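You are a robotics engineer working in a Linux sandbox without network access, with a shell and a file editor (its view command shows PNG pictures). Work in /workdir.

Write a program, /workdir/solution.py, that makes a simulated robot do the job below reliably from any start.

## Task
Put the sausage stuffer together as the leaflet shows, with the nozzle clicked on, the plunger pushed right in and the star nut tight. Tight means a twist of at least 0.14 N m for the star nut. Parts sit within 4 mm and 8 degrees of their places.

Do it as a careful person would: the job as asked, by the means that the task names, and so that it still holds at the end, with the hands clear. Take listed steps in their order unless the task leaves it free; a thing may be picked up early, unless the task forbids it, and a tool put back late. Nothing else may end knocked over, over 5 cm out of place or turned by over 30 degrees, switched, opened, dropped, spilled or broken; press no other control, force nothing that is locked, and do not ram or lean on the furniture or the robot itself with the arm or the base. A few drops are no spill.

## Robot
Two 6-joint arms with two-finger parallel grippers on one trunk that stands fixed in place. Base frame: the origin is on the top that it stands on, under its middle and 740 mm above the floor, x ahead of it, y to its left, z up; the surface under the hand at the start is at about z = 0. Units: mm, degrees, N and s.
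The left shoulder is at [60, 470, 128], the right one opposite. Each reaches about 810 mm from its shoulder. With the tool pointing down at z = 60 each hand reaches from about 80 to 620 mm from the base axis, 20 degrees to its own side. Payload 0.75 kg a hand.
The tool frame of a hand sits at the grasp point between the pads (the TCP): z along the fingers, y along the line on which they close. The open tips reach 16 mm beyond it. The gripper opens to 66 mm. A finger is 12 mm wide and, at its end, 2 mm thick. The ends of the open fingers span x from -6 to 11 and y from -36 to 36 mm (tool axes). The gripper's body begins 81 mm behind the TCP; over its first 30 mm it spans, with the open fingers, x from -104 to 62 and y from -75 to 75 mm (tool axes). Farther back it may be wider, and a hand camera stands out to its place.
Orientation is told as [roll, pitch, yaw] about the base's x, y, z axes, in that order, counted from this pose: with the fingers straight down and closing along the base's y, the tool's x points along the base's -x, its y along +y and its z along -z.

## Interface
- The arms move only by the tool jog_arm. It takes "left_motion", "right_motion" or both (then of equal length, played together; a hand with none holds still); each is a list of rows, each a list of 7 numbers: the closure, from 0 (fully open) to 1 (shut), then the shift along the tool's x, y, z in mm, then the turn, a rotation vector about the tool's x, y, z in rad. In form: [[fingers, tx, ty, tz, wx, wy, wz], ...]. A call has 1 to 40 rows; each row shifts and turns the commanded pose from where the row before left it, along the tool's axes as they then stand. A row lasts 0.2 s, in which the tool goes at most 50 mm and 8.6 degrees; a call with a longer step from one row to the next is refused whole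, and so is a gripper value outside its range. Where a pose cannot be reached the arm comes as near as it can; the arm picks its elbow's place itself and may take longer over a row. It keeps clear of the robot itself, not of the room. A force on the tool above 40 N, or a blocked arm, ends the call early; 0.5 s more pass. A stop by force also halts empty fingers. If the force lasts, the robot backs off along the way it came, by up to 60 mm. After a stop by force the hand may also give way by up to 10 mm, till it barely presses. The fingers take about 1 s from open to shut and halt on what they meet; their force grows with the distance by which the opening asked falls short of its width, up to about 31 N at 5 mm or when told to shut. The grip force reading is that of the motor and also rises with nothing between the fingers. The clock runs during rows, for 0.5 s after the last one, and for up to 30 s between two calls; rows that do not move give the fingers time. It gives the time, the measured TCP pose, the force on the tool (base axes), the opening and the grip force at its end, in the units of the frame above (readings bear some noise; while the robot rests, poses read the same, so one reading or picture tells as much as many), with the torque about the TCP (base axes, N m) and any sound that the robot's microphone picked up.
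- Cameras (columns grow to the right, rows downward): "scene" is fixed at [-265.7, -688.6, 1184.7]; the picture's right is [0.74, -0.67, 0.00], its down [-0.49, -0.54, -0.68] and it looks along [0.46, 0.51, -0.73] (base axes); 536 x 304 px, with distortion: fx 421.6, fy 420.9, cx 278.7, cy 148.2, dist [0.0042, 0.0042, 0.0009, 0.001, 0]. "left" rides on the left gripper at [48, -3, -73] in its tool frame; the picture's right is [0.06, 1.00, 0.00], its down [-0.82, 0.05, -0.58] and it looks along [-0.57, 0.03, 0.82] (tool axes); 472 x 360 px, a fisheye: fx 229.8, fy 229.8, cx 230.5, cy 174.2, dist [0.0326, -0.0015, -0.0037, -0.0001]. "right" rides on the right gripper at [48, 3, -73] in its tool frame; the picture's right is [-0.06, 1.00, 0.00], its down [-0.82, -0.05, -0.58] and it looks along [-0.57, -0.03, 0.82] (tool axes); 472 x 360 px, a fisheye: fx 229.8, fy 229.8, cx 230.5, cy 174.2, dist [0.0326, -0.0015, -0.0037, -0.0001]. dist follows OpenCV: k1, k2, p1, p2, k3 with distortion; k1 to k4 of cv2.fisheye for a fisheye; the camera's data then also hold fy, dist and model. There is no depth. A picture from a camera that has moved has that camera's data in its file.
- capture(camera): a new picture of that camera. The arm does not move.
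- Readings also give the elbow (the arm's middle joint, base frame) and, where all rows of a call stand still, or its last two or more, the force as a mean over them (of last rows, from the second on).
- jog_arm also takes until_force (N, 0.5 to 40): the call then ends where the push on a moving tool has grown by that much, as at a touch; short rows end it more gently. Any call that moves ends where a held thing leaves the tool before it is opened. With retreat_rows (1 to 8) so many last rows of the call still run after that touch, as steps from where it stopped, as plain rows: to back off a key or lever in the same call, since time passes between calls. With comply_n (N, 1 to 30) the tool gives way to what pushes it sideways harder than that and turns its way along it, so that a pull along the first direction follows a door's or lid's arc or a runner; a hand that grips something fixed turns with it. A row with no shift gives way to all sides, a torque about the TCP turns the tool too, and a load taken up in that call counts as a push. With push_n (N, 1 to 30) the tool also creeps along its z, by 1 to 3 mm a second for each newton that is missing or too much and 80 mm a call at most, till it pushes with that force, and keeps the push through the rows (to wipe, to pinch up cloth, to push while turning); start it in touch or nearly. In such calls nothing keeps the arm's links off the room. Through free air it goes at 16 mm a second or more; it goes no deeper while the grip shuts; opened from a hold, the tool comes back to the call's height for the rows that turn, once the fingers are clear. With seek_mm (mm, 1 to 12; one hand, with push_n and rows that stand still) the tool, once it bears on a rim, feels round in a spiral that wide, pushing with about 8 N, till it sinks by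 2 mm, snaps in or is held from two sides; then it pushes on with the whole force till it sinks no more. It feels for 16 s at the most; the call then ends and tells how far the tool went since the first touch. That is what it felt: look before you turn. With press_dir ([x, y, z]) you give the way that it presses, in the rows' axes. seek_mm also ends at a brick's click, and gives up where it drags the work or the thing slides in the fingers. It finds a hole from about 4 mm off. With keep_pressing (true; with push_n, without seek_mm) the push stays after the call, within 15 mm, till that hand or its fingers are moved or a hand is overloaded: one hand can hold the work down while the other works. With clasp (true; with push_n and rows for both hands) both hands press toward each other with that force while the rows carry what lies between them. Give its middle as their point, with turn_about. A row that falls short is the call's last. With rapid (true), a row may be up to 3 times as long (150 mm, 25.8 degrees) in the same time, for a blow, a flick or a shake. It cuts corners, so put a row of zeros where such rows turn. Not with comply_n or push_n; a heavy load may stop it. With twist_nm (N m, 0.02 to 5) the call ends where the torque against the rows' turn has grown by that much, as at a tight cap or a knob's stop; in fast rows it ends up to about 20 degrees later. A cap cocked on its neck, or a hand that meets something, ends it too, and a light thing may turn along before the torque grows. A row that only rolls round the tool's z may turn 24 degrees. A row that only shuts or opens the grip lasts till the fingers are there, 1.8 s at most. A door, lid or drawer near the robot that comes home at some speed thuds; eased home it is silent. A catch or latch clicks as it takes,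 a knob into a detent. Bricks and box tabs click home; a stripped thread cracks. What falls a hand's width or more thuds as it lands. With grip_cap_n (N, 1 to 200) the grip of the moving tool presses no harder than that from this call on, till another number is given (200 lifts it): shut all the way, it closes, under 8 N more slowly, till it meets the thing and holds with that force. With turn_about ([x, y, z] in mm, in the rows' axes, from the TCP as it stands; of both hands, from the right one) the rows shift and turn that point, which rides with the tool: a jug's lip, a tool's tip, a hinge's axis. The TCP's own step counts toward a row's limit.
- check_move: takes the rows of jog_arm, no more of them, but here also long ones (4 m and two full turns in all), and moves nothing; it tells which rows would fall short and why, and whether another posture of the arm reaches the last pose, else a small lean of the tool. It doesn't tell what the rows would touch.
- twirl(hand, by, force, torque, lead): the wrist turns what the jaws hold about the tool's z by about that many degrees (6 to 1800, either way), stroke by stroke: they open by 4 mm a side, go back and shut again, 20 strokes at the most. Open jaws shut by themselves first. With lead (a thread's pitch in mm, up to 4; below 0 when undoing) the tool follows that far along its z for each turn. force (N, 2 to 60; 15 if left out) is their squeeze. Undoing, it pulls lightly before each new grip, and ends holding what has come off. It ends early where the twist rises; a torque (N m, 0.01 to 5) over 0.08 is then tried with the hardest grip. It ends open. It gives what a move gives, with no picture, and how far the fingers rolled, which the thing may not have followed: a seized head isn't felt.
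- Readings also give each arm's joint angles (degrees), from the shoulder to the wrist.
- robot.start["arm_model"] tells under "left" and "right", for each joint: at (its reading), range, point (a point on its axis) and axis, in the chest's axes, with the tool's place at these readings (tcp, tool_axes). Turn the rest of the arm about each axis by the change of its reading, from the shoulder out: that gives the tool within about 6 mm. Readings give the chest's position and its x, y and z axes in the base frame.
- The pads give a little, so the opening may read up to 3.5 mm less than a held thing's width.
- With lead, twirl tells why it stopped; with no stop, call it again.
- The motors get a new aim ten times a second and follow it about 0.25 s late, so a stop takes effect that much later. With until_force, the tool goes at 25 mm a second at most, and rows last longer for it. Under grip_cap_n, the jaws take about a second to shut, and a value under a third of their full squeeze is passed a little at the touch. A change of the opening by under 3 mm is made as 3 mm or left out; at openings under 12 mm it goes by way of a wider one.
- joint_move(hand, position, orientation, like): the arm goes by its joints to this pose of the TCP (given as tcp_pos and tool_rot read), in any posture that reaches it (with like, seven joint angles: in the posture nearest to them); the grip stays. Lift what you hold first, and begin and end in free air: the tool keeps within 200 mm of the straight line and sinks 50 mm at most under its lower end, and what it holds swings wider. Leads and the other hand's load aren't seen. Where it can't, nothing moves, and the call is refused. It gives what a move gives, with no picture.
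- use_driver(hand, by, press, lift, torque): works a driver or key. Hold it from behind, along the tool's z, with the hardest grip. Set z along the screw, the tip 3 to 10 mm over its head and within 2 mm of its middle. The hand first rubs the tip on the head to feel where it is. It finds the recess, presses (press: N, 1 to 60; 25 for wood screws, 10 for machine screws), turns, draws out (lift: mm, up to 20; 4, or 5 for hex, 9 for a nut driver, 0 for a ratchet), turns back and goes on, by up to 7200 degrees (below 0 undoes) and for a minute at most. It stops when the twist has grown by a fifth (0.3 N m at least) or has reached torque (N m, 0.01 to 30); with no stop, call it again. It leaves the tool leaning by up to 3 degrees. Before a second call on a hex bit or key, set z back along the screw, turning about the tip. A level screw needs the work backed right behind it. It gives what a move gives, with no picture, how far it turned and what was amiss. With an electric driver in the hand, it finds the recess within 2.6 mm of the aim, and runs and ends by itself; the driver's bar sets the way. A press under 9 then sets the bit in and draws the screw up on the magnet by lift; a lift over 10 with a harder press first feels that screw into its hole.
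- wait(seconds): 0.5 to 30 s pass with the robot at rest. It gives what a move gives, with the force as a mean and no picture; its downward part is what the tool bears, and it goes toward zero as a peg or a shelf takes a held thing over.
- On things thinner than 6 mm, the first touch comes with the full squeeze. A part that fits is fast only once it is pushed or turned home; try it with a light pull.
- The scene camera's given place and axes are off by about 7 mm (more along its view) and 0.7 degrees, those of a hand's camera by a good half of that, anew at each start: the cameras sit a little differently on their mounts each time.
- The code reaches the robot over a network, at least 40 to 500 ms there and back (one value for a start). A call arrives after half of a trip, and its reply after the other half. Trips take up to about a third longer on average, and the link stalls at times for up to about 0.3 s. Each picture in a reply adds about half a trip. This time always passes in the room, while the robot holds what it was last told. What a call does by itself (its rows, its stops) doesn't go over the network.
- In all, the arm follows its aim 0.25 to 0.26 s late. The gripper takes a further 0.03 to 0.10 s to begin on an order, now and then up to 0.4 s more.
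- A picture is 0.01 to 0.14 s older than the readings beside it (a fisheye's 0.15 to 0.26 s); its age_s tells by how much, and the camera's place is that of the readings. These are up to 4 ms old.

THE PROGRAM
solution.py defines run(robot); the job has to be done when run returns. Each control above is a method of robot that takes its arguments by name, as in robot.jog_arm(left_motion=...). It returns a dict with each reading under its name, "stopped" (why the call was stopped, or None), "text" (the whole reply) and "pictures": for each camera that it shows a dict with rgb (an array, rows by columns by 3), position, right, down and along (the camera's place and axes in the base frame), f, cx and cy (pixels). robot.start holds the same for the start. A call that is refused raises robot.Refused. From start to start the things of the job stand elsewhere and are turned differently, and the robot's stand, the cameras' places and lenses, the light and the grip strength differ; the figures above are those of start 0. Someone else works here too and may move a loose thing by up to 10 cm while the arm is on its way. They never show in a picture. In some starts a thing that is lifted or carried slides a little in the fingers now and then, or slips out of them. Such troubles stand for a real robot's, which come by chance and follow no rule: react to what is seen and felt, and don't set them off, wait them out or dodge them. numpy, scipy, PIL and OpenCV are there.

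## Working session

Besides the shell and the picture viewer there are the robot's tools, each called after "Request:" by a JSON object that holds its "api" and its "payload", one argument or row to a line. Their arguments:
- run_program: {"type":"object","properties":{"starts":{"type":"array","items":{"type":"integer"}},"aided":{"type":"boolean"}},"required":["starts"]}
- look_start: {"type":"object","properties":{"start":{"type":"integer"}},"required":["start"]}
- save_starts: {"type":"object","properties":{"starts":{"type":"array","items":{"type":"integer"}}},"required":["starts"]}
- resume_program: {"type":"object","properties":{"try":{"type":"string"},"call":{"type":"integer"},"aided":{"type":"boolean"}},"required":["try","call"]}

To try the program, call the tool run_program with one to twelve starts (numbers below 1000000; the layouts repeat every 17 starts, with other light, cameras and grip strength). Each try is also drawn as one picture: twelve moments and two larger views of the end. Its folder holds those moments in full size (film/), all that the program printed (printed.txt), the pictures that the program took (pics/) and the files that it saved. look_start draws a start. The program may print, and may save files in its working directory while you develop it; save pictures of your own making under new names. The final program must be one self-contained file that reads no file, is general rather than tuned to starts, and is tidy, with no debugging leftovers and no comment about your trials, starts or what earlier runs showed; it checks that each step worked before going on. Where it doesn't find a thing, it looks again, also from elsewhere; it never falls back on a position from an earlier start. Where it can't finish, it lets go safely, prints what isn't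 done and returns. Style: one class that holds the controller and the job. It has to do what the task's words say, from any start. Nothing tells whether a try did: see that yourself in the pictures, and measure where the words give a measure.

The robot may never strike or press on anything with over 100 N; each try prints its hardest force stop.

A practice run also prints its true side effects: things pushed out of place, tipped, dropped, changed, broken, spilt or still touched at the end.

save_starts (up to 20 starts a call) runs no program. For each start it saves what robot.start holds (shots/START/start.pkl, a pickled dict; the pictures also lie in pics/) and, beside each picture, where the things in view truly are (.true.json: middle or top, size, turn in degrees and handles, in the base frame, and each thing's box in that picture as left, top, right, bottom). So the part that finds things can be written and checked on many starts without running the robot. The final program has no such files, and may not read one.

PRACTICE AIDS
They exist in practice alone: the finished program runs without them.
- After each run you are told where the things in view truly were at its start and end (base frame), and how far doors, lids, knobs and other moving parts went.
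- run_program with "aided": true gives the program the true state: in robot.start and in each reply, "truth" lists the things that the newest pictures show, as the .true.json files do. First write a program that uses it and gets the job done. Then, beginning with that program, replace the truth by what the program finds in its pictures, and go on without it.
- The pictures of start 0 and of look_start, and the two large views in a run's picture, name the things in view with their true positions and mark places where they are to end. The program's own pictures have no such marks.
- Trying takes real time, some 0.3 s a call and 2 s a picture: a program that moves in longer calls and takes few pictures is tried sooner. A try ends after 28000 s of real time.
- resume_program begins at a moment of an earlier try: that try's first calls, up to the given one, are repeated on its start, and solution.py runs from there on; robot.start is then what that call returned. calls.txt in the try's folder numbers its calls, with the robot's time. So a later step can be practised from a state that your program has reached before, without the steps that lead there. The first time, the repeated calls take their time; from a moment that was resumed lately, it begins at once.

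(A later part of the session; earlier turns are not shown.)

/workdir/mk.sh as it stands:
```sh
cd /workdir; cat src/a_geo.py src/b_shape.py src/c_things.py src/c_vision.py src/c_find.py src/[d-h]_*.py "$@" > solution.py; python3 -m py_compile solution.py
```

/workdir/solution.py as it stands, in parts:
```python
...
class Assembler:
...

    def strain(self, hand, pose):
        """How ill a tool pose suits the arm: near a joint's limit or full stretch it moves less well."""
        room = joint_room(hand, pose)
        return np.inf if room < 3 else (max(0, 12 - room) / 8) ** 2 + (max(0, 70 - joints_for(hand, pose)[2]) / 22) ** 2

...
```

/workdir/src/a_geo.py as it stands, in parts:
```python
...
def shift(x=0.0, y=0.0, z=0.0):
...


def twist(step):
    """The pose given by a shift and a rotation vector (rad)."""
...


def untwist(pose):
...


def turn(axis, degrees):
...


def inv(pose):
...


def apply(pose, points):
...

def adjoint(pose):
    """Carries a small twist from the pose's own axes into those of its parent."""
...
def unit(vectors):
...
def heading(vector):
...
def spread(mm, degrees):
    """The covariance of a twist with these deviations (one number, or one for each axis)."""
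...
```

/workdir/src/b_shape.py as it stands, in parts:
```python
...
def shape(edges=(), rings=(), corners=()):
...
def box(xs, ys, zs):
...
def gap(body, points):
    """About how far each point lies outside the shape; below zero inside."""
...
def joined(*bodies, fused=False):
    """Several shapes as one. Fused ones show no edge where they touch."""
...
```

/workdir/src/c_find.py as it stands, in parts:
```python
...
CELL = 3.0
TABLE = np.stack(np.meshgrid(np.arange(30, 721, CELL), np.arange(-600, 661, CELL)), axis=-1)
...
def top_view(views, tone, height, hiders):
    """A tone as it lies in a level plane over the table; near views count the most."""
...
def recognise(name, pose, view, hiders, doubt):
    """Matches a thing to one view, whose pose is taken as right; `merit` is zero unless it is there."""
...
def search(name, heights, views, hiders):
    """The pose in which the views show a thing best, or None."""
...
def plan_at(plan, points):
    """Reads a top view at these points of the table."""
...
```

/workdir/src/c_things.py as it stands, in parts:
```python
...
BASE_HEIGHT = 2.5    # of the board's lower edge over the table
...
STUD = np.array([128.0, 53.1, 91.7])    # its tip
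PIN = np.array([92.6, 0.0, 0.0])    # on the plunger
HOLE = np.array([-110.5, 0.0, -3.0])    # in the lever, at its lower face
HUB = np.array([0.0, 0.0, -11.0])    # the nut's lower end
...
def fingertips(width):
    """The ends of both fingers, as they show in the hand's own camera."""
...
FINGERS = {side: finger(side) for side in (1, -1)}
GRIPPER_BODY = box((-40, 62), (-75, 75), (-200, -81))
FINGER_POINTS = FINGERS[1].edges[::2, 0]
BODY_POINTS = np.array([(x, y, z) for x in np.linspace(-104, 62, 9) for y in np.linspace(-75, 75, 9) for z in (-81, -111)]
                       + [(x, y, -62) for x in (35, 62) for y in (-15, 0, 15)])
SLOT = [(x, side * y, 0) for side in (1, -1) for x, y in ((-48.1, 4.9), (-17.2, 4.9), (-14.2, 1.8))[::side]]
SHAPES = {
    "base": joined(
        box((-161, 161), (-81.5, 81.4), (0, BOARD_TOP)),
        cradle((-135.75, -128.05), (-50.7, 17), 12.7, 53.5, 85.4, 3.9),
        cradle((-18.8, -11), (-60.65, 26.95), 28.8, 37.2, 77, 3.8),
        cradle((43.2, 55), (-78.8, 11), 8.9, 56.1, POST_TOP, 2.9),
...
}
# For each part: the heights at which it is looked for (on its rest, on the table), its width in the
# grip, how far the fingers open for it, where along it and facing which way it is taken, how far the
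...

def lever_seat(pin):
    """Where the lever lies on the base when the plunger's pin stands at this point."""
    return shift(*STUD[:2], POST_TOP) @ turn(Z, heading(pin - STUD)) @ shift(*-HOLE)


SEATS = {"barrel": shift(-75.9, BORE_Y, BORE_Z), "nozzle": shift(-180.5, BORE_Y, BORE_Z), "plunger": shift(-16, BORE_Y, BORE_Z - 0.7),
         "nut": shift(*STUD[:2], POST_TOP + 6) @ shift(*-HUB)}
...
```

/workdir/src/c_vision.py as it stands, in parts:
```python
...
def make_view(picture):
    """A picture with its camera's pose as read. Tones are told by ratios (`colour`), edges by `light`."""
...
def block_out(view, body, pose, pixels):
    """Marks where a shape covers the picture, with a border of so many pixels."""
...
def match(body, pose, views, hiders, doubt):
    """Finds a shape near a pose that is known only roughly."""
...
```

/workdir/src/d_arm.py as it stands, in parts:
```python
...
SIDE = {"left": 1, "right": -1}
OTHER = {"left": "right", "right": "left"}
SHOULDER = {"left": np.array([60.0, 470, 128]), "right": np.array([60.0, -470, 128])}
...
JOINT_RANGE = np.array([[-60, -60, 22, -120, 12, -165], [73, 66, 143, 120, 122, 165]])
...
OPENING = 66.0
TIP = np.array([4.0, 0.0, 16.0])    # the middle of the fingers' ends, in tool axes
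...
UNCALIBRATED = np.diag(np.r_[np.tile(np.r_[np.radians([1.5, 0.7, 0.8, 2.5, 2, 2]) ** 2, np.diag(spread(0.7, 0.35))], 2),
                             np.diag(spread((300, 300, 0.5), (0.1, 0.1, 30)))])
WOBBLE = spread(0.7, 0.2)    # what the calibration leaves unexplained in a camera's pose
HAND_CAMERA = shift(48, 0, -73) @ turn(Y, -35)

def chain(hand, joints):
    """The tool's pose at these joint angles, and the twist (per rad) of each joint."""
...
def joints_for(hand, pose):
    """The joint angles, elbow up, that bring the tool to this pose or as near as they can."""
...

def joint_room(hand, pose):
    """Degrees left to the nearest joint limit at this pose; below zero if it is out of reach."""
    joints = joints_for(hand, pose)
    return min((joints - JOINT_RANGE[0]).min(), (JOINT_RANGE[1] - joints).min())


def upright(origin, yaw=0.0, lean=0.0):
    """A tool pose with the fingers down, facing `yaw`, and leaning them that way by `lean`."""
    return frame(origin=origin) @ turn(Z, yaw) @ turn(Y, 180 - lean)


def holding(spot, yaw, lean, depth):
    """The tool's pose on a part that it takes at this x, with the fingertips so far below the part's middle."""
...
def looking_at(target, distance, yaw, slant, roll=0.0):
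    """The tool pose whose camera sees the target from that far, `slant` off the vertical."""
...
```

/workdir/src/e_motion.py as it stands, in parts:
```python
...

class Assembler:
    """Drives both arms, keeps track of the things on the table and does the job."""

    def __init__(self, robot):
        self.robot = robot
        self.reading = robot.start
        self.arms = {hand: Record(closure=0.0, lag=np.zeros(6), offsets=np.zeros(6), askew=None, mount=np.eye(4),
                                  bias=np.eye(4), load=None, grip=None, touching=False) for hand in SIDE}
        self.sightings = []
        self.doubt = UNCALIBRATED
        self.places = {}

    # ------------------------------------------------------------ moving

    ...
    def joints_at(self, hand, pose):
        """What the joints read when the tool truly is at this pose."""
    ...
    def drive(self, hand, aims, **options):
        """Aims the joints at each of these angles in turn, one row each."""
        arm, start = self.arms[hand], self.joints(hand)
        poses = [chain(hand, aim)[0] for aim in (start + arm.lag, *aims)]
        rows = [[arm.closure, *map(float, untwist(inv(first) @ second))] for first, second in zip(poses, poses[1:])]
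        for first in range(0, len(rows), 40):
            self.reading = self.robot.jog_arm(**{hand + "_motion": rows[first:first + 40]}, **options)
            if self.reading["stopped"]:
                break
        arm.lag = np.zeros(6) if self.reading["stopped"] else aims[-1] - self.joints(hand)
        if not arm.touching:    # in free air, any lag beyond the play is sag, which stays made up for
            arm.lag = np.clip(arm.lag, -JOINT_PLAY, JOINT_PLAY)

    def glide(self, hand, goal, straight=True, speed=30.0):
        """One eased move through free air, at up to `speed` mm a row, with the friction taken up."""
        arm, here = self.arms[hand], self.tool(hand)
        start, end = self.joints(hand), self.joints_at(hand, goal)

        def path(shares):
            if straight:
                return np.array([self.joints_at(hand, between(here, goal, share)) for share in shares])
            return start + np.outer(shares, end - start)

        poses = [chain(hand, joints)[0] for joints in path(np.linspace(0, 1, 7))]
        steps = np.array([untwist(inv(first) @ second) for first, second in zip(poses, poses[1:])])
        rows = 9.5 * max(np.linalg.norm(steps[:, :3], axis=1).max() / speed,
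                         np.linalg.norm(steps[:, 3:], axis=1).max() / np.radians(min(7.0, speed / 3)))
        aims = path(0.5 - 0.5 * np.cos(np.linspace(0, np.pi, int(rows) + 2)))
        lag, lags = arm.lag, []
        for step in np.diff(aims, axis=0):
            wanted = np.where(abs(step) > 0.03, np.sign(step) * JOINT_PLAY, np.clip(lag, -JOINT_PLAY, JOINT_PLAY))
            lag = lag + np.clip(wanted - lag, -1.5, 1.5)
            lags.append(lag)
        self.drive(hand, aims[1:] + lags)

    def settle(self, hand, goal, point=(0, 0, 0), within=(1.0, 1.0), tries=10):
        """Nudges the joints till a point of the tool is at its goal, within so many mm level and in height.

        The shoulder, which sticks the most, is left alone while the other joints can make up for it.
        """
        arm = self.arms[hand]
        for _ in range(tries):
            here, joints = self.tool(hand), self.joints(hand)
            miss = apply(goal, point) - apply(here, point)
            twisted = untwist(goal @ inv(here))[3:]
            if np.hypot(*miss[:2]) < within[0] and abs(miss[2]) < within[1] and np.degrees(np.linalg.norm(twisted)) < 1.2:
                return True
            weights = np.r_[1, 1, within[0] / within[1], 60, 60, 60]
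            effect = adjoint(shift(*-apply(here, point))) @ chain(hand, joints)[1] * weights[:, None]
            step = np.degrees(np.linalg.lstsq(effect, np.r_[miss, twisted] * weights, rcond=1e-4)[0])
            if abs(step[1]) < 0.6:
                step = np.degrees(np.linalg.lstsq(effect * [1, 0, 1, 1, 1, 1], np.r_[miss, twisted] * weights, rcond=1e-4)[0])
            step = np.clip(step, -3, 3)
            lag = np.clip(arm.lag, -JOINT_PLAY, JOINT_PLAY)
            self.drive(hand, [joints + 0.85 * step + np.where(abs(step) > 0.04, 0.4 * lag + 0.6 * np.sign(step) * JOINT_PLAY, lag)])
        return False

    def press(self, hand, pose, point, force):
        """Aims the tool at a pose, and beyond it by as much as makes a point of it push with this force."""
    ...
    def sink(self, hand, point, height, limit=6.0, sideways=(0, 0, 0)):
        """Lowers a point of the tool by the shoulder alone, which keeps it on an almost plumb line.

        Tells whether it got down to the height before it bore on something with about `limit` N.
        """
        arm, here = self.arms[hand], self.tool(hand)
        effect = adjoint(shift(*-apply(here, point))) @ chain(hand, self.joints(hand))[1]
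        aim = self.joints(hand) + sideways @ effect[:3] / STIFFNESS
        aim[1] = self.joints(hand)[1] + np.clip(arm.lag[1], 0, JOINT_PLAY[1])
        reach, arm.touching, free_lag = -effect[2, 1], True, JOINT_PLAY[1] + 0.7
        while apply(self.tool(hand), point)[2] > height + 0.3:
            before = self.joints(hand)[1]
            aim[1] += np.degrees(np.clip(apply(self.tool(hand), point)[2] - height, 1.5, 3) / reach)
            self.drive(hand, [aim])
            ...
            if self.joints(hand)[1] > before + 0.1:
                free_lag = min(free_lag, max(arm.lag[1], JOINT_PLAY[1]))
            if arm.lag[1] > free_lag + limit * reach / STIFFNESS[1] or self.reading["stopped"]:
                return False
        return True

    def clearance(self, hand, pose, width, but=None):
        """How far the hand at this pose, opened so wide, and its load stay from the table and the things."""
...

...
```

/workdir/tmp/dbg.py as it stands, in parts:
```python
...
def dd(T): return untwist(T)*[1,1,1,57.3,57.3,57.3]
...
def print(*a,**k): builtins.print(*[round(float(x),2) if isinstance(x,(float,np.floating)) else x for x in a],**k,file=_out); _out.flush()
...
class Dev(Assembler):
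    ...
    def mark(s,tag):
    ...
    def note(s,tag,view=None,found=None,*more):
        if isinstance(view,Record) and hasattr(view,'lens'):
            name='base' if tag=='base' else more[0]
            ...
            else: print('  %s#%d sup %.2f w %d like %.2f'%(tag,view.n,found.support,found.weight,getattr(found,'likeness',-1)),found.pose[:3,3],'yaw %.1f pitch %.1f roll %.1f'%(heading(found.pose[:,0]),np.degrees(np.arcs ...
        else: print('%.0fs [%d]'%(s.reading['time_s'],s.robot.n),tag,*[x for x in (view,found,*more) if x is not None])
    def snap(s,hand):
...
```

View /workdir/tmp/a.png

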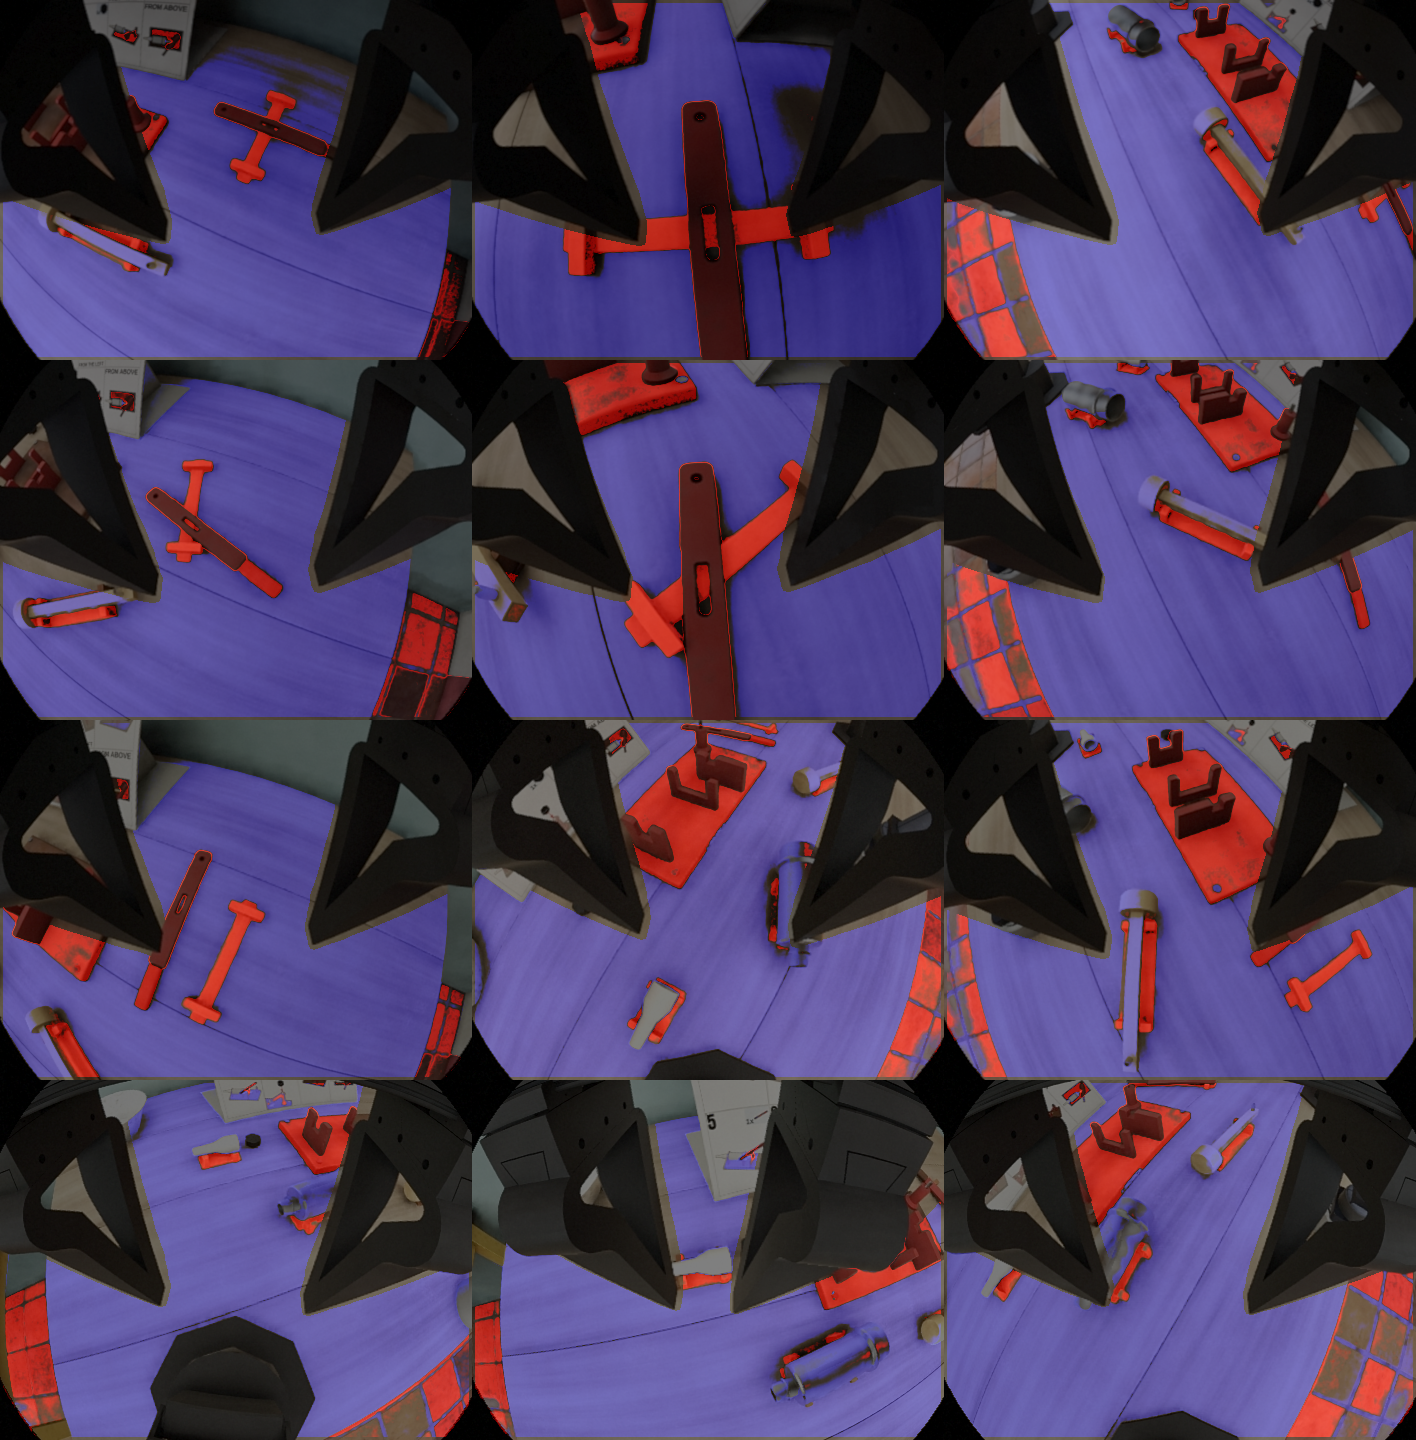

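```bash
cd /workdir; python3 - <<'E'
p='src/c_things.py'; s=open(p).read()
old=s[s.index('# For each part: the heights'):s.index('def lever_seat')]
s=s.replace(old,'''# For each part: the heights at which it is looked for (lying on the table, on its rest), its width in
# the grip, how far the fingers open for it, where along it and facing which way it is taken, how far
# the fingertips reach below its middle, the lean that suits the hand, and its symmetry.
PARTS = {
    "barrel": Record(heights=(30, 41), width=55, gape=66, spots=(0,), facing=0, depth=10, lean=10, round=True, sides=1),
    "nozzle": Record(heights=(16, 30), width=33, gape=56, spots=(23,), facing=0, depth=7, lean=20, round=True, sides=1),
    "plunger": Record(heights=(18, 30), width=15, gape=40, spots=(15, 0, 28), facing=180, depth=11, lean=20, round=False, sides=1),
    "lever": Record(heights=(6, 18), width=23, gape=40, spots=(5, 15, -5, 25, -15, 35, -25), facing=180, depth=4.3, lean=5,
                    round=False, sides=1),
    "nut": Record(heights=(11,), width=28, gape=50, spots=(0,), facing=0, depth=5, lean=15, round=False, sides=6),
}
REST_HEIGHT = 32.0    # the parts' rests have no model; none is higher than this


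''')
s=s.replace('''BODY_POINTS = np.array([(x, y, z) for x in np.linspace(-104, 62, 9) for y in np.linspace(-75, 75, 9) for z in (-81, -111)]
                       + [(x, y, -62) for x in (35, 62) for y in (-15, 0, 15)])''','''BODY_POINTS = np.array([(x, y, z) for x in np.linspace(-104, 62, 9) for y in np.linspace(-75, 75, 9) for z in (-81, -111)]
                       + [(x, y, -62) for x in (35, 62) for y in (-15, 0, 15)]
                       + [(x, y, z) for x in (-50, 0, 50) for y in (-50, 0, 50) for z in (-170, -230)])
HAND_BULK = joined(box((-104, 62), (-75, 75), (-111, -81)), box((-50, 62), (-55, 55), (-250, -62)), box((-25, 27), (-45, 45), (-81, 16)))''')
open(p,'w').write(s)
p='src/d_arm.py'; s=open(p).read()
s=s.replace('''def upright(''','''def strain(hand, pose):
    """How ill a tool pose suits the arm: near a joint's limit or full stretch it moves less well."""
    joints = joints_for(hand, pose)
    room = min((joints - JOINT_RANGE[0]).min(), (JOINT_RANGE[1] - joints).min())
    return np.inf if room < 3 else (max(0, 12 - room) / 8) ** 2 + (max(0, 70 - joints[2]) / 22) ** 2


def raised(hand, pose, height):
    """The pose lifted to at least this height, and drawn in as far as the arm's reach asks for."""
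    inward, pose = unit((SHOULDER[hand] - pose[:3, 3]) * (1, 1, 0)), shift(z=max(0, height - pose[2, 3])) @ pose
    for _ in range(40):
        if joints_for(hand, pose)[2] > JOINT_RANGE[0, 2] + 2:
            break
        pose = shift(*5 * inward) @ pose
    return pose


def upright(''')
old=s[s.index('def joint_room'):s.index('def strain')]
s=s.replace(old,'')
open(p,'w').write(s)

p='src/e_motion.py'; s=open(p).read()
s=s.replace('''class Assembler:''','''class Setback(Exception):
    """Something went wrong that another attempt may mend."""


class Assembler:''')
s=s.replace("askew=None, mount=np.eye(4),","seats=[], mount=np.eye(4),")
s=s.replace('''        self.places = {}
''','''        self.places = {}
        self.wood = np.zeros(TABLE.shape[:2], np.float32)
''')
s=s.replace('''        arm.lag = np.zeros(6) if self.reading["stopped"] else aims[-1] - self.joints(hand)
''','''        stopped = self.reading["stopped"]
        arm.lag = np.zeros(6) if stopped else aims[-1] - self.joints(hand)
        if stopped and ("left the tool" in stopped or not options):
            raise Setback(stopped)
''')
s=s.replace("def glide(self, hand, goal, straight=True, speed=30.0):","def glide(self, hand, goal, straight=True, speed=30.0, **options):").replace("self.drive(hand, aims[1:] + lags)","self.drive(hand, aims[1:] + lags, **options)")
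s=s.replace(''' or self.reading["stopped"]:
                return False''',''':
                return False''')
old=s[s.index('    def clearance'):]
s=s.replace(old,'''    def clearance(self, hand, pose, width, but=None, floor=REST_HEIGHT):
        """How far the hand at this pose, opened so wide, and its load stay from the floor, the things and the other hand."""
        arm, fingers = self.arms[hand], FINGER_POINTS + (0, width / 2, 0)
        load = [apply(arm.grip, SHAPES[arm.load].edges[::3, 0])] if arm.load else []
        points = apply(pose, np.concatenate([fingers, fingers * (1, -1, 1), BODY_POINTS, *load]))
        least = points[:, 2].min() - floor
        for body, place in self.hiders(but) + self.loads(hand) + [(HAND_BULK, self.tool(OTHER[hand]))]:
            local, corners = apply(inv(place), points), np.concatenate(body.corners)
            near = ((local > corners.min(0) - 60) & (local < corners.max(0) + 60)).all(1)
            if near.any():
                least = min(least, gap(body, local[near]).min())
        return least

    def travel(self, hand, goal):
        """Goes to a pose in free air, over the top of whatever is in the way."""
        arm = self.arms[hand]
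        arm.bias, arm.touching = np.eye(4), False
        here, width, routes = self.tool(hand), self.reading[hand + "_grip_width"], []
        for height in (0, 140, 180, 220, 260, 300):
            ends = [raised(hand, pose, height) for pose in (here, goal)]
            clear = min(self.clearance(hand, chain(hand, joints + arm.offsets)[0], width)
                        for joints in np.linspace(*[self.joints_at(hand, end) for end in ends], 14))
            routes.append((min(clear, 20), -height, ends))
            if clear >= 20:
                break
        for stop, straight in zip((*max(routes, key=lambda route: route[:2])[2], goal), (True, False, True)):
            step = untwist(inv(self.tool(hand)) @ stop)
            if np.linalg.norm(step[:3]) > 8 or np.linalg.norm(step[3:]) > 0.05:
                self.glide(hand, stop, straight, 25.0 if arm.load else 40.0)

    def park(self, hand):
        self.travel(hand, upright((300, SIDE[hand] * 440, 260)))
''')
open(p,'w').write(s)
E
cat > src/f_look.py <<'E'

    # ------------------------------------------------------------ looking

    def hiders(self, but=None):
        """The things that stand in known places, as (shape, pose) pairs."""
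        return [(SHAPES[name], pose) for name, pose in self.places.items() if name != but]

    def loads(self, but=None):
        """What the hands hold, as (shape, pose) pairs."""
        return [(SHAPES[arm.load], self.tool(hand) @ arm.grip) for hand, arm in self.arms.items() if arm.load and hand != but]

    def hand_shapes(self, hand):
        tool, half = self.tool(hand), self.reading[hand + "_grip_width"] / 2
        return [(FINGERS[side], tool @ shift(y=side * half)) for side in (1, -1)]

    def camera_model(self, view):
        """The camera's pose by the calibration, and how the calibration's numbers move it."""
        arm = self.arms[view.hand]
        tool, twists = chain(view.hand, view.joints + arm.offsets)
        seat = twist(np.median(arm.seats, axis=0)) if arm.seats else np.eye(4)
        pose = tool @ inv(seat) @ view.on_hand @ arm.mount
        effect = np.zeros((6, 30))
        first = 0 if view.hand == "left" else 12
        effect[:, first:first + 12] = np.c_[adjoint(inv(pose)) @ twists, np.eye(6)]
        effect[:, 24:] = -adjoint(inv(pose) @ self.places.get("base", np.eye(4)))
        return pose, effect

    def calibrate(self):
        """Fits the joints' offsets, the cameras' mounts and the base's pose to all sightings of the base."""
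        prior = np.linalg.inv(UNCALIBRATED)
        for round_ in range(4):
            base = self.places["base"]
            level = shift(*base[:2, 3], BASE_HEIGHT) @ turn(Z, heading(base[:, 0]))
            state = np.r_[np.concatenate([np.r_[np.radians(arm.offsets), untwist(arm.mount)] for arm in self.arms.values()]),
                          untwist(inv(level) @ base)]
            information, pull = prior.copy(), -prior @ state
            for view in self.sightings:
                pose, effect = self.camera_model(view)
                miss = untwist(inv(pose) @ base @ view.from_base)
                weight = view.certainty / (1 + (round_ > 0) * miss @ view.certainty @ miss / 20)
                information, pull = information + effect.T @ weight @ effect, pull + effect.T @ weight @ miss
            step = np.linalg.solve(information, pull)
            for arm, part in zip(self.arms.values(), step[:24].reshape(2, 12)):
                arm.offsets, arm.mount = arm.offsets + np.degrees(part[:6]), arm.mount @ twist(part[6:])
            self.places["base"] = base @ twist(step[24:])
        self.doubt = np.linalg.inv(information)

    def snap(self, hand):
        """A picture from a hand at rest, with its camera's pose by the calibration.

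        Where the fingertips show in a hand's first pictures tells how its camera is seated.
        """
        arm = self.arms[hand]
        self.reading, arm.bias = self.robot.wait(seconds=0.5), np.eye(4)
        view = make_view(self.robot.capture(camera=hand)["pictures"][hand])
        view.hand, view.joints = hand, self.joints(hand)
        view.on_hand = inv(chain(hand, view.joints)[0]) @ view.read
        if len(arm.seats) < 7 and not arm.load:
            own = Record(**vars(view), pose=view.on_hand, slack=np.zeros((6, 6)))
            found = match(fingertips(self.reading[hand + "_grip_width"]), np.eye(4), [own], [], spread(4, 0.2))
            self.note("fingers", found.support, dd(found.pose))
            arm.seats += [untwist(found.pose)] * int(found.support > 0.7)
        view.pose, effect = self.camera_model(view)
        view.slack = effect @ self.doubt @ effect.T + WOBBLE
        for body, pose in self.hand_shapes(hand) + self.hand_shapes(OTHER[hand]) + [(GRIPPER_BODY, self.tool(OTHER[hand]))]:
            block_out(view, body, pose, 4)
        return view

    def sight_base(self, view, learn=True):
        """Corrects a view's pose by the base's edges in it, and tells whether they were found."""
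        base, slack = self.places["base"], view.slack
        carry = adjoint(inv(base) @ view.pose)
        view.slack = np.zeros((6, 6))
        found = match(SHAPES["base"], base, [view], self.hiders("base") + self.loads(), carry @ slack @ carry.T * 2)
        view.slack = slack
        self.note('base', view, found)
        if found.support < 0.5 or found.weight < 40:
            return False
        information = carry.T @ found.information @ carry
        view.from_base = inv(found.pose) @ view.pose
        view.certainty = np.linalg.inv(np.eye(6) + information @ WOBBLE) @ information
        view.slack = np.linalg.inv(information + np.linalg.inv(slack)) + spread(0.1, 0.03)
        if learn:
            self.sightings.append(Record(**{key: vars(view)[key] for key in ("hand", "joints", "on_hand", "from_base", "certainty")}))
            self.calibrate()
        view.pose = self.places["base"] @ view.from_base
        return True

    def aim_at(self, hand, target, distance, yaw=None, slant=30.0, roll=0.0):
        """Goes to the reachable, clear pose that comes nearest to the wanted view of a point."""
        target = np.array(target, float)
        yaw = heading(target - SHOULDER[hand]) if yaw is None else yaw
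        options = sorted(itertools.product(range(-180, 180, 15), range(0, 71, 10), (1.0, 1.1, 1.2, 1.35, 1.5, 1.8)),
                         key=lambda o: abs(o[0]) / 40 + abs(o[1] - slant) / 20 + (o[2] - 1) * 5)
        for swing, lean, farther in options:
            pose = looking_at(target, distance * farther, yaw + swing, lean, roll)
            if strain(hand, pose) < 4 and self.clearance(hand, pose, OPENING) > 25:
                self.note("aim", swing, lean, distance * farther)
                return self.travel(hand, pose)
        raise Setback("there is no way to look at a place")

    def look(self, hand, *aim, **more):
        """Goes to see a point (as for `aim_at`), and takes a picture."""
        self.aim_at(hand, *aim, **more)
        view = self.snap(hand)
        if "base" in self.places:
            self.sight_base(view)
        return view

    def find_base(self):
        """Finds the base and the leaflet, and calibrates each arm by looking at the base from many sides."""
        views = []
        for hand in SIDE:
            self.park(hand)
        for hand, spot, yaw in (("left", (430, 60), -25), ("right", (430, 0), 25), ("left", (450, 220), 0), ("right", (450, -160), 0)):
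            view = self.look(hand, (*spot, 0), 370, yaw, 30)
            found = search("base", [BASE_HEIGHT], [view], [])
            if found and found.support > 0.6 and found.weight > 100:
                self.places["base"] = found.pose
                view.slack = WOBBLE
                self.sight_base(view)
                break
            self.park(hand)
        else:
            raise Setback("the base was not found")
        for hand in (hand, OTHER[hand]):
            for along, distance, swing, slant, roll in ((0, 330, 0, 40, 0), (40, 280, -45, 30, 0), (70, 240, 40, 35, 15), (90, 220, 0, 15, -20),
                                                        (60, 240, 10, 55, 20), (70, 220, -25, 45, -25), (50, 250, 60, 20, 0)):
                target = apply(self.places["base"], (-SIDE[hand] * along, -10, 40))
                views.append(self.look(hand, target, distance, heading(target - SHOULDER[hand]) + SIDE[hand] * (swing + 20), slant, roll))
            self.park(hand)
        found = search("leaflet", [0], views, self.hiders())
        if found:
            self.places["leaflet"] = found.pose
E
cat > src/g_hand.py <<'E'

    def survey(self):
        """Looks over the table for all parts, so that the hands keep clear of them."""
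        views = []
        for hand, spot in LOOKOUTS:
            self.park(OTHER[hand])
            views.append(self.look(hand, (*spot, 0), 330, slant=20))
        for name, part in PARTS.items():
            found = search(name, part.heights, views, self.hiders())
            if found:
                self.places[name] = found.pose
                self.note(name, found.pose[:3, 3], heading(found.pose[:, 0]), found.support)

    def locate(self, name):
        """Searches for a loose part: first where it was last, then all over the table."""
        last, lookouts = self.places.pop(name, None), list(LOOKOUTS)
        heights = PARTS[name].heights
        if last is not None:
            lookouts.sort(key=lambda lookout: np.linalg.norm(lookout[1] - last[:2, 3]))
            lookouts.insert(0, ("left" if last[1, 3] > 0 else "right", last[:2, 3]))
            heights += (last[2, 3],) * int(last[2, 3] > heights[-1] + 10)
        for hand, spot in lookouts:
            self.park(OTHER[hand])
            view = self.look(hand, (*spot, 0), 300, slant=15)
            found = search(name, heights, [view], self.hiders())
            if found:
                self.note("located", view, found, name)
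                self.places[name], self.wood = found.pose, top_view([view], "wood", 4, [])
                return
        raise Setback(f"the {name} was not found")

    def orient(self, *hands):
        """Measures these hands against the base, and what they hold against them. Gives the views."""
        views = []
        for hand in hands:
            view = self.snap(hand)
            model = view.pose
            view.slack = view.slack + spread(1.5, 0.4)
            if self.sight_base(view, learn=False):
                self.arms[hand].bias = view.pose @ inv(model)
                self.note("bias", dd(inv(self.tool(hand)) @ self.arms[hand].bias @ self.tool(hand)))
            views.append(view)
        if self.arms[hands[0]].load:
            self.gauge(hands[0], views)
        return views

    def measure(self, name, views, doubt):
        """Measures a part that stands near its known place, and tells whether it was there."""
        found = match(SHAPES[name], self.places[name], views, self.hiders(name) + self.loads(), doubt)
        self.note("part", views, found, name, dd(inv(self.seat(name)) @ found.pose))
        if found.support > 0.5 and found.weight > 15:
            self.places[name] = found.pose
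        return found.support > 0.5 and found.weight > 15

    # ------------------------------------------------------------ taking and holding

    def fingers(self, hand, width, **options):
        """Opens or shuts the grip to this width."""
        arm = self.arms[hand]
        arm.closure = 1 - width / OPENING
        self.reading = self.robot.jog_arm(**{hand + "_motion": [[arm.closure, 0, 0, 0, 0, 0, 0]] * 3}, **options)

    def holds(self, name, hand, goals, facings):
        """The tool's poses on a part with which a hand can bring it to these poses, and their costs."""
        part, options = PARTS[name], []
        for spot, facing, lean in itertools.product(part.spots, facings, range(-10, 41, 5)):
            hold = holding(spot, facing, lean, part.depth)
            cost = abs(spot - part.spots[0]) / 30 + ((lean - part.lean) / 15) ** 2
            options.append(Record(hold=hold, cost=cost + max((strain(hand, goal @ hold) for goal in goals), default=0)))
        return sorted((option for option in options if option.cost < np.inf), key=lambda option: option.cost)

    def plan_grip(self, name, hand, holds):
        """The best of these holds for taking a part from where it lies, or None.

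        `take` is the tool's pose on the lying part; it differs from `hold` by a turn that the part's symmetry allows.
        """
        part, place, plans = PARTS[name], self.places[name], []
        feet = [TIP + (x, side * y, 0) for x in (-8, 0, 8) for y in np.linspace(part.width / 2 + 4, part.gape / 2 + 6, 3) for side in (1, -1)]
        rolls = range(-30, 31, 5) if part.round else range(-10, 11, 5)
        for option, roll, side in itertools.product(holds, rolls, range(part.sides)):
            take = turn(Z, 360 * side / part.sides) @ turn(X, roll) @ option.hold
            cost = option.cost + (roll / (15 if part.round else 4)) ** 2 + max(strain(hand, shift(z=z) @ place @ take) for z in (0, 60))
            if place[2, 3] - part.depth < 16:
                cost += 20 * plan_at(self.wood, apply(place @ take, feet)).mean()
            plans.append(Record(cost=cost, hold=option.hold, take=take))
        for plan in sorted(plans, key=lambda plan: plan.cost)[:80]:
            if plan.cost < np.inf and self.clearance(hand, place @ plan.take, part.gape, name, floor=0) > -4:
                return plan
        return None

    def spot(self, name, hand, doubt):
        """Measures a lying part again from where the hand stands."""
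        view = self.snap(hand)
        found = recognise(name, self.places[name], view, self.hiders(name), doubt)
        self.note("spot", view, found, name)
        if not found.merit or found.support < 0.6:
            raise Setback(f"the {name} has moved")
        self.places[name] = found.pose

    def pick(self, name, hand, plan):
        """Takes a part and lifts it."""
        part, arm = PARTS[name], self.arms[hand]
        self.note("plan", plan.cost, dd(plan.hold), dd(plan.take))
        self.park(OTHER[hand])
        self.fingers(hand, OPENING)
        self.travel(hand, raised(hand, self.places[name] @ plan.take, self.places[name][2, 3] + 85))
        self.spot(name, hand, spread((6, 5, 5), (0.1 if part.round else 3, 2, 3)))
        self.fingers(hand, part.gape)
        for height in (38, 4):
            goal = shift(z=height) @ self.places[name] @ plan.take
            self.glide(hand, goal, speed=15)
            self.settle(hand, goal, TIP, (1.0, 1.5))
            self.spot(name, hand, spread(2, (0.1 if part.round else 1.5, 1, 1.5)))
        arm.touching = True
        self.settle(hand, self.places[name] @ plan.take, TIP, (1.2, 0.8), tries=6)
        self.fingers(hand, 0)
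        self.note("shut", self.reading[hand + "_grip_width"], self.reading[hand + "_finger_force"], dd(inv(self.places[name] @ plan.take) @ self.tool(hand)))
        if abs(self.reading[hand + "_grip_width"] - part.width) > 5:
            raise Setback(f"the {name} is not between the fingers")
        arm.load, arm.grip = name, inv(self.tool(hand)) @ self.places.pop(name) @ plan.take @ inv(plan.hold)
        arm.grip[1, 3], arm.touching = 0, False
        self.glide(hand, shift(z=60) @ self.tool(hand), speed=15)
        self.gauge(hand, [self.snap(hand)])

    def gauge(self, hand, views):
        """Measures how the held part sits in the fingers."""
        arm = self.arms[hand]
        part, pose = PARTS[arm.load], self.tool(hand) @ arm.grip
        if abs(self.reading[hand + "_grip_width"] - part.width) > 5:
            raise Setback(f"the {arm.load} has slipped out")
        if len(views) == 1:
            views[0].slack = np.zeros((6, 6))
        for scale in (1, 9):
            found = match(SHAPES[arm.load], pose, views, self.hiders(), scale * spread((2.5, 1, 2.5), (0.1 if part.round else 1, 3, 1)))
            self.note("gauge", views, found, arm.load, self.reading[hand + "_grip_width"], dd(inv(pose) @ found.pose))
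            if found.support > 0.6:
                arm.grip = inv(self.tool(hand)) @ found.pose
                return
        raise Setback(f"the {arm.load} does not show in the fingers")

    def held(self, hand, seat):
        """The held part's pose in the axes of a seat."""
        return inv(seat) @ self.tool(hand) @ self.arms[hand].grip

    def bring(self, hand, goal, point=(0, 0, 0), within=(0.7, 1.5)):
        """Brings a point of the held part to where it is in this pose."""
        grip = self.arms[hand].grip
        if np.linalg.norm(apply(self.held(hand, goal), point) - point) > 5:
            self.glide(hand, goal @ inv(grip), speed=10)
        self.settle(hand, goal @ inv(grip), apply(grip, point), within)
        self.note("bring", dd(self.held(hand, goal)), apply(self.held(hand, goal), point) - point, self.reading[hand + "_force"])

    def release(self, hand, width=None):
        """Lets go of the held part and draws the hand up from it."""
        arm, here = self.arms[hand], self.tool(hand)
        name, arm.load = arm.load, None
        self.places[name] = here @ arm.grip
        self.press(hand, here, TIP, np.zeros(3))
        self.fingers(hand, width or PARTS[name].gape)
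        arm.touching = False
        self.glide(hand, raised(hand, here, here[2, 3] + 70), speed=12)
        self.fingers(hand, OPENING)

    def free_spot(self, name, holds):
        """A pose on the bare table where each hand can have a part with its hold."""
        views = []
        for hand in SIDE:
            self.park(OTHER[hand])
            views.append(self.look(hand, (300, -SIDE[hand] * 20, 0), 380, slant=20))
        bare = cv2.morphologyEx(np.uint8(top_view(views, "table", 0, self.hiders(name)) > 0.4), cv2.MORPH_CLOSE, np.ones((3, 3)))
        room, options = cv2.distanceTransform(bare, cv2.DIST_L2, 3) * CELL, []
        for x, y in itertools.product(range(160, 421, 15), range(-180, 181, 15)):
            for yaw in range(0, 360, 15) if plan_at(room, (x, y))[0] > 30 else ():
                pose = shift(x, y, PARTS[name].heights[0]) @ turn(Z, yaw)
                margin = min(plan_at(room, apply(pose, SHAPES[name].edges[::5, 0])).min(), plan_at(room, (x, y))[0] - 25)
                if margin > 5:
                    options.append((40 / margin + sum(strain(hand, pose @ hold) for hand, hold in holds.items()), pose))
        for cost, pose in sorted(options, key=lambda option: option[0])[:200]:
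            if cost < np.inf and all(self.clearance(hand, pose @ hold, OPENING, name, -20) > 12 for hand, hold in holds.items()):
                self.note("relay", cost, dd(pose))
                return pose
        raise Setback(f"there is no room to pass the {name} on")

    def fetch(self, name, hand, goals):
        """Gets a part into a hand, so that it can bring it to these poses; if need be, the other hand passes it on."""
        part, other = PARTS[name], OTHER[hand]
        while self.arms[hand].load != name:
            holds = self.holds(name, hand, goals, [part.facing])
            if not holds:
                raise Setback(f"the place of the {name} is out of reach")
            self.locate(name)
            plan = self.plan_grip(name, hand, holds)
            if plan and plan.cost < holds[0].cost + 10:
                return self.pick(name, hand, plan)
            plan = self.plan_grip(name, other, self.holds(name, other, [], [0, 180][:1 + (part.sides == 1)]))
            if not plan:
                raise Setback(f"the {name} lies out of reach")
            self.set_down(name, other, plan, self.free_spot(name, {hand: holds[0].hold, other: plan.hold}))

    def set_down(self, name, hand, plan, pose):
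        """Takes a part and lays it on the table in this pose."""
        self.pick(name, hand, plan)
        self.travel(hand, shift(z=65) @ pose @ inv(self.arms[hand].grip))
        self.orient(hand)
        self.bring(hand, shift(z=45) @ pose, within=(3, 4))
        self.bring(hand, shift(z=7) @ pose, within=(3, 3))
        self.sink(hand, self.arms[hand].grip[:3, 3], pose[2, 3] - 2, 2)
        self.note("laid", dd(self.held(hand, pose)))
        self.release(hand)
E
cat > src/h_job.py <<'E'

    # ------------------------------------------------------------ the job

    def seat(self, name):
        return self.places["base"] @ SEATS[name]

    def fit_barrel(self):
        """Lowers the barrel with its shoulder sliding down the front cradle, so that its collar passes outside."""
        hand, seat = "left", self.seat("barrel")
        arm, neck = self.arms[hand], (-57, 0, 0)
        self.fetch("barrel", hand, [seat, shift(z=60) @ seat])
        seat = self.seat("barrel")
        self.travel(hand, seat @ shift(5, 0, 72) @ inv(arm.grip))
        self.orient(hand)
        self.bring(hand, seat @ shift(5, 0, 55), within=(1.5, 3))
        self.bring(hand, seat @ shift(2, 0, 30), neck)
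        self.orient(hand)
        arm.touching = True
        self.glide(hand, seat @ shift(-2, 0, 29) @ inv(arm.grip), speed=5)
        self.note("down", dd(self.held(hand, seat)), self.reading[hand + "_force"])
        self.sink(hand, apply(arm.grip, neck), seat[2, 3] + 18, 4, -2 * seat[:3, 0])
        self.orient(hand)
        self.note("down", dd(self.held(hand, seat)), self.reading[hand + "_force"])
        self.glide(hand, seat @ shift(0, 0, 4) @ inv(arm.grip), speed=5)
        self.note("down", dd(self.held(hand, seat)), self.reading[hand + "_force"])
        self.sink(hand, arm.grip[:3, 3], seat[2, 3] - 3, 4)
        self.orient(hand)
        self.note("down", dd(self.held(hand, seat)), self.reading[hand + "_force"])
        self.release(hand)
        self.measure("barrel", self.orient(hand), spread(2, (0.1, 1.5, 1)))

    def fit_nozzle(self):
        hand, seat = "left", self.seat("nozzle")
        arm, mouth = self.arms[hand], (42.5, 0, 0)
        self.fetch("nozzle", hand, [seat, seat @ shift(-30, 0, 30)])
        seat = self.seat("nozzle")
        self.travel(hand, seat @ shift(-45, 0, 25) @ inv(arm.grip))
        self.orient(hand)
        self.bring(hand, seat @ shift(-26, 0, 0), mouth, (1, 1))
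        self.orient(hand)
        self.bring(hand, seat @ shift(-19, 0, 0), mouth, (0.9, 0.9))
        arm.touching = True
        for force in (2, 4, 7, 10, 14, 18, 22, 26, 30):
            depth = self.held(hand, seat)[0, 3]
            self.press(hand, seat @ shift(min(depth + 2, 0)) @ inv(arm.grip), apply(arm.grip, mouth), force * seat[:3, 0] - force / 10 * Z)
            self.note("push", force, dd(self.held(hand, seat)), self.reading[hand + "_force"])
            if "heard: snap" in self.reading["text"]:
                break
        self.release(hand)
        views = self.orient(hand)
        self.measure("barrel", views, spread(1.5, (0.1, 0.7, 0.7)))
        self.measure("nozzle", views, spread(2.5, (0.1, 1.5, 1.5)))

    def fit_plunger(self):
        hand, watcher, seat = "right", "left", self.seat("plunger")
        arm, head, entry = self.arms[hand], (-108, 0, 0), shift(133, 0, 0.7)
        self.fetch("plunger", hand, [seat @ entry @ shift(z=50), seat @ entry @ shift(-55)])
        self.mark("plungerheld")
        seat = self.seat("plunger")
        entry = seat @ entry
        self.travel(hand, entry @ shift(z=65) @ inv(arm.grip))
        self.orient(hand)
        self.bring(hand, entry @ shift(z=45), within=(1.5, 3))
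        self.aim_at(watcher, apply(entry, (-100, 0, 0)), 210, heading(seat[:, 0]) + 70, 45)
        self.orient(hand, watcher)
        self.bring(hand, entry @ shift(z=18), (-68, 0, 0))
        self.sink(hand, apply(arm.grip, (-68, 0, 0)), seat[2, 3] + 4, 3)
        arm.touching = False
        self.bring(hand, entry, head, (1.2, 1.2))
        self.orient(hand, watcher)
        self.bring(hand, entry @ shift(-4), head, (1.2, 1.2))
        for depth in (10, 17, 27, 40):
            self.glide(hand, entry @ shift(-depth) @ inv(arm.grip), speed=5)
            self.note("slide", depth, dd(self.held(hand, entry)), self.reading[hand + "_force"])
        self.orient(hand, watcher)
        self.note("in", dd(self.held(hand, seat)), self.reading[hand + "_force"])
        self.release(hand)
        self.measure("plunger", self.orient(hand, watcher), spread((3, 1, 1), 1.5))
        self.park(watcher)
        self.mark("plungerhalf")
        self.push_plunger()

    def push_plunger(self):
        """Pushes the plunger right in, with the fingers against the end of its rod."""
        hand, seat = "right", self.seat("plunger")
        arm, pusher = self.arms[hand], upright((108, 0, -6), 180, 22) @ shift(1.3, 0, -16)
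        out = (inv(seat) @ self.places["plunger"])[0, 3]
        self.travel(hand, seat @ shift(out + 15, 0, 45) @ pusher)
        self.orient(hand)
        self.fingers(hand, 6)
        self.glide(hand, seat @ shift(out + 10) @ pusher, speed=12)
        self.settle(hand, seat @ shift(out + 10) @ pusher, TIP, (1.5, 1.5))
        for depth in np.linspace(out, 1, int(out / 25) + 2):
            self.glide(hand, seat @ shift(depth) @ pusher, speed=8)
            self.note("shove", depth, dd(inv(seat) @ self.tool(hand) @ inv(pusher)), self.reading[hand + "_force"])
        arm.touching = True
        for force in (4, 8):
            self.press(hand, seat @ shift(-1) @ pusher, TIP, -force * seat[:3, 0])
            self.note("shove", force, dd(inv(seat) @ self.tool(hand) @ inv(pusher)), self.reading[hand + "_force"])
        self.places["plunger"] = seat
        self.press(hand, self.tool(hand), TIP, np.zeros(3))
        arm.touching = False
        self.glide(hand, seat @ shift(15) @ pusher, speed=10)
        self.glide(hand, seat @ shift(15, 0, 45) @ pusher, speed=15)
        self.fingers(hand, OPENING)
        self.measure("plunger", self.orient(hand), spread((6, 0.5, 0.5), (1.5, 0.3, 0.3)))

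    def over_stud(self, hand, seat, mouth):
        """Lines the mouth of the held part's hole up just over the stud, by the cameras of both hands."""
        tip = apply(self.places["base"], STUD)
        hover = shift(z=tip[2] - apply(seat, mouth)[2]) @ seat
        for height, within in ((10, (1, 2)), (4, (0.4, 1.5)), (4, (0.3, 1.5)), (4, (0.3, 1.5))):
            self.bring(hand, shift(z=height) @ hover, mouth, within)
            self.orient(hand, OTHER[hand])
            miss = apply(self.tool(hand) @ self.arms[hand].grip, mouth) - tip
            self.note("over", miss)
            if np.hypot(*miss[:2]) < 0.6 and 1 < miss[2] < 7:
                break
        return tip

    def fit_lever(self):
        hand, watcher, seat = "left", "right", self.seat("lever")
        arm = self.arms[hand]
        self.fetch("lever", hand, [seat, shift(z=50) @ seat])
        self.mark("leverheld")
        base = self.places["base"]
        seat = base @ lever_seat(apply(inv(base) @ self.places["plunger"], PIN))
        self.travel(hand, shift(z=65) @ seat @ inv(arm.grip))
        self.orient(hand)
        self.bring(hand, shift(z=40) @ seat, HOLE, (1.5, 3))
        self.aim_at(watcher, apply(base, STUD), 190, heading(seat[:, 0]) - 90, 50)
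        self.orient(hand, watcher)
        tilted = seat @ shift(*HOLE) @ turn(Y, -2) @ shift(*-HOLE)
        for attempt in range(4):
            tip = self.over_stud(hand, tilted, HOLE)
            self.mark("leverover")
            self.sink(hand, apply(arm.grip, HOLE), tip[2] - 7, 3)
            self.orient(hand, watcher)
            miss = apply(self.tool(hand) @ arm.grip, HOLE) - tip
            self.note("on", miss)
            if miss[2] < -3:
                break
            arm.touching = False
        self.sink(hand, arm.grip[:3, 3], seat[2, 3] + 1, 3)
        self.orient(hand, watcher)
        self.note("down", dd(self.held(hand, seat)), self.reading[hand + "_force"])
        self.release(hand, 34)
        self.measure("lever", self.orient(hand, watcher), spread((1.5, 2, 4), (3, 3, 1.5)))
        self.park(watcher)

    def fit_nut(self):
        stud = apply(self.places["base"], STUD)
        hand = min(SIDE, key=lambda hand: np.linalg.norm(stud - SHOULDER[hand]))
        arm, watcher = self.arms[hand], OTHER[hand]
        seat = shift(*self.seat("nut")[:3, 3]) @ turn(Z, heading(stud - SHOULDER[hand]))
        self.fetch("nut", hand, [shift(z=20) @ seat @ turn(Z, swing) for swing in (-35, 35)])
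        self.mark("nutheld")
        seat = shift(*self.seat("nut")[:3, 3]) @ turn(Z, heading(stud - SHOULDER[hand]) + 30)
        self.travel(hand, shift(z=60) @ seat @ inv(arm.grip))
        self.orient(hand)
        self.bring(hand, shift(z=35) @ seat, HUB, (1.5, 3))
        self.aim_at(watcher, stud, 190, heading(stud - SHOULDER[watcher]), 60)
        self.orient(hand, watcher)
        self.over_stud(hand, seat, HUB)
        self.mark("nutover")
E
python3 - <<'E'
p='/workdir/src/d_arm.py'; s=open(p).read()
s=s.replace("HAND_CAMERA =",'''LOOKOUTS = (("right", (220, -90)), ("right", (460, -270)), ("left", (470, 340)), ("left", (230, 400)), ("left", (200, 190)))
HAND_CAMERA =''',1)
open(p,'w').write(s)
p='/workdir/tmp/dbg.py'; s=open(p).read()
old=s[s.index("        if isinstance(view,Record)"):s.index("        else: print('%.0fs")]
s=s.replace(old,'''        vs=view if isinstance(view,list) and view and isinstance(view[0],Record) else [view] if isinstance(view,Record) and hasattr(view,'lens') else []
        if vs:
            name='base' if tag=='base' else more[0]; view=vs[0]
            for v in vs: v.fits=getattr(v,'fits',[])+[(name,inv(v.pose)@found.pose)]
            if tag=='base': print('  base#%d %s sup %.2f w %d'%(view.n,view.hand,found.support,found.weight),dd(inv(s.places['base'])@found.pose))
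            else: print('  %s#%s s%.2f w%d l%.2f'%(tag,','.join(str(v.n) for v in vs),found.support,found.weight,getattr(found,'likeness',0)),found.pose[:3,3],'ypr %.1f %.1f %.1f'%(heading(found.pose[:,0]),np.degrees(np.arcsin(found.pose[2,0])),np.degrees(np.arcsin(found.pose[2,1]))),*more)
''')
open(p,'w').write(s)
E
cat > tmp/x3.py <<'E'
def script(a):
    a.find_base(); a.survey(); a.mark('survey')
    a.fit_barrel(); a.mark('barrel')
    a.fit_nozzle(); a.mark('nozzle')
    a.fit_plunger(); a.mark('plunger')
    a.fit_lever(); a.mark('lever')
    a.fit_nut()
E
cat > tmp/emb.py <<'E'
import sys,zlib,base64,pickle
raw=open(sys.argv[1],'rb').read()
open('/workdir/tmp/state.py','w').write('STATE=%r\n'%base64.b64encode(zlib.compress(raw)).decode()); print('call',pickle.loads(raw)['n'])
E
cat > lg.sh <<'E'
grep -v "base#\|bias\|fingers\|\] aim\|   sink" /workdir/runs/$1/dbg.txt | sed -n "/${2:-.}/,/${3:-NEVER}/p" | sed 's/  */ /g' | cut -c1-190
E
sh mk.sh tmp/dbg.py tmp/x3.py
```

```text
(no output)
```

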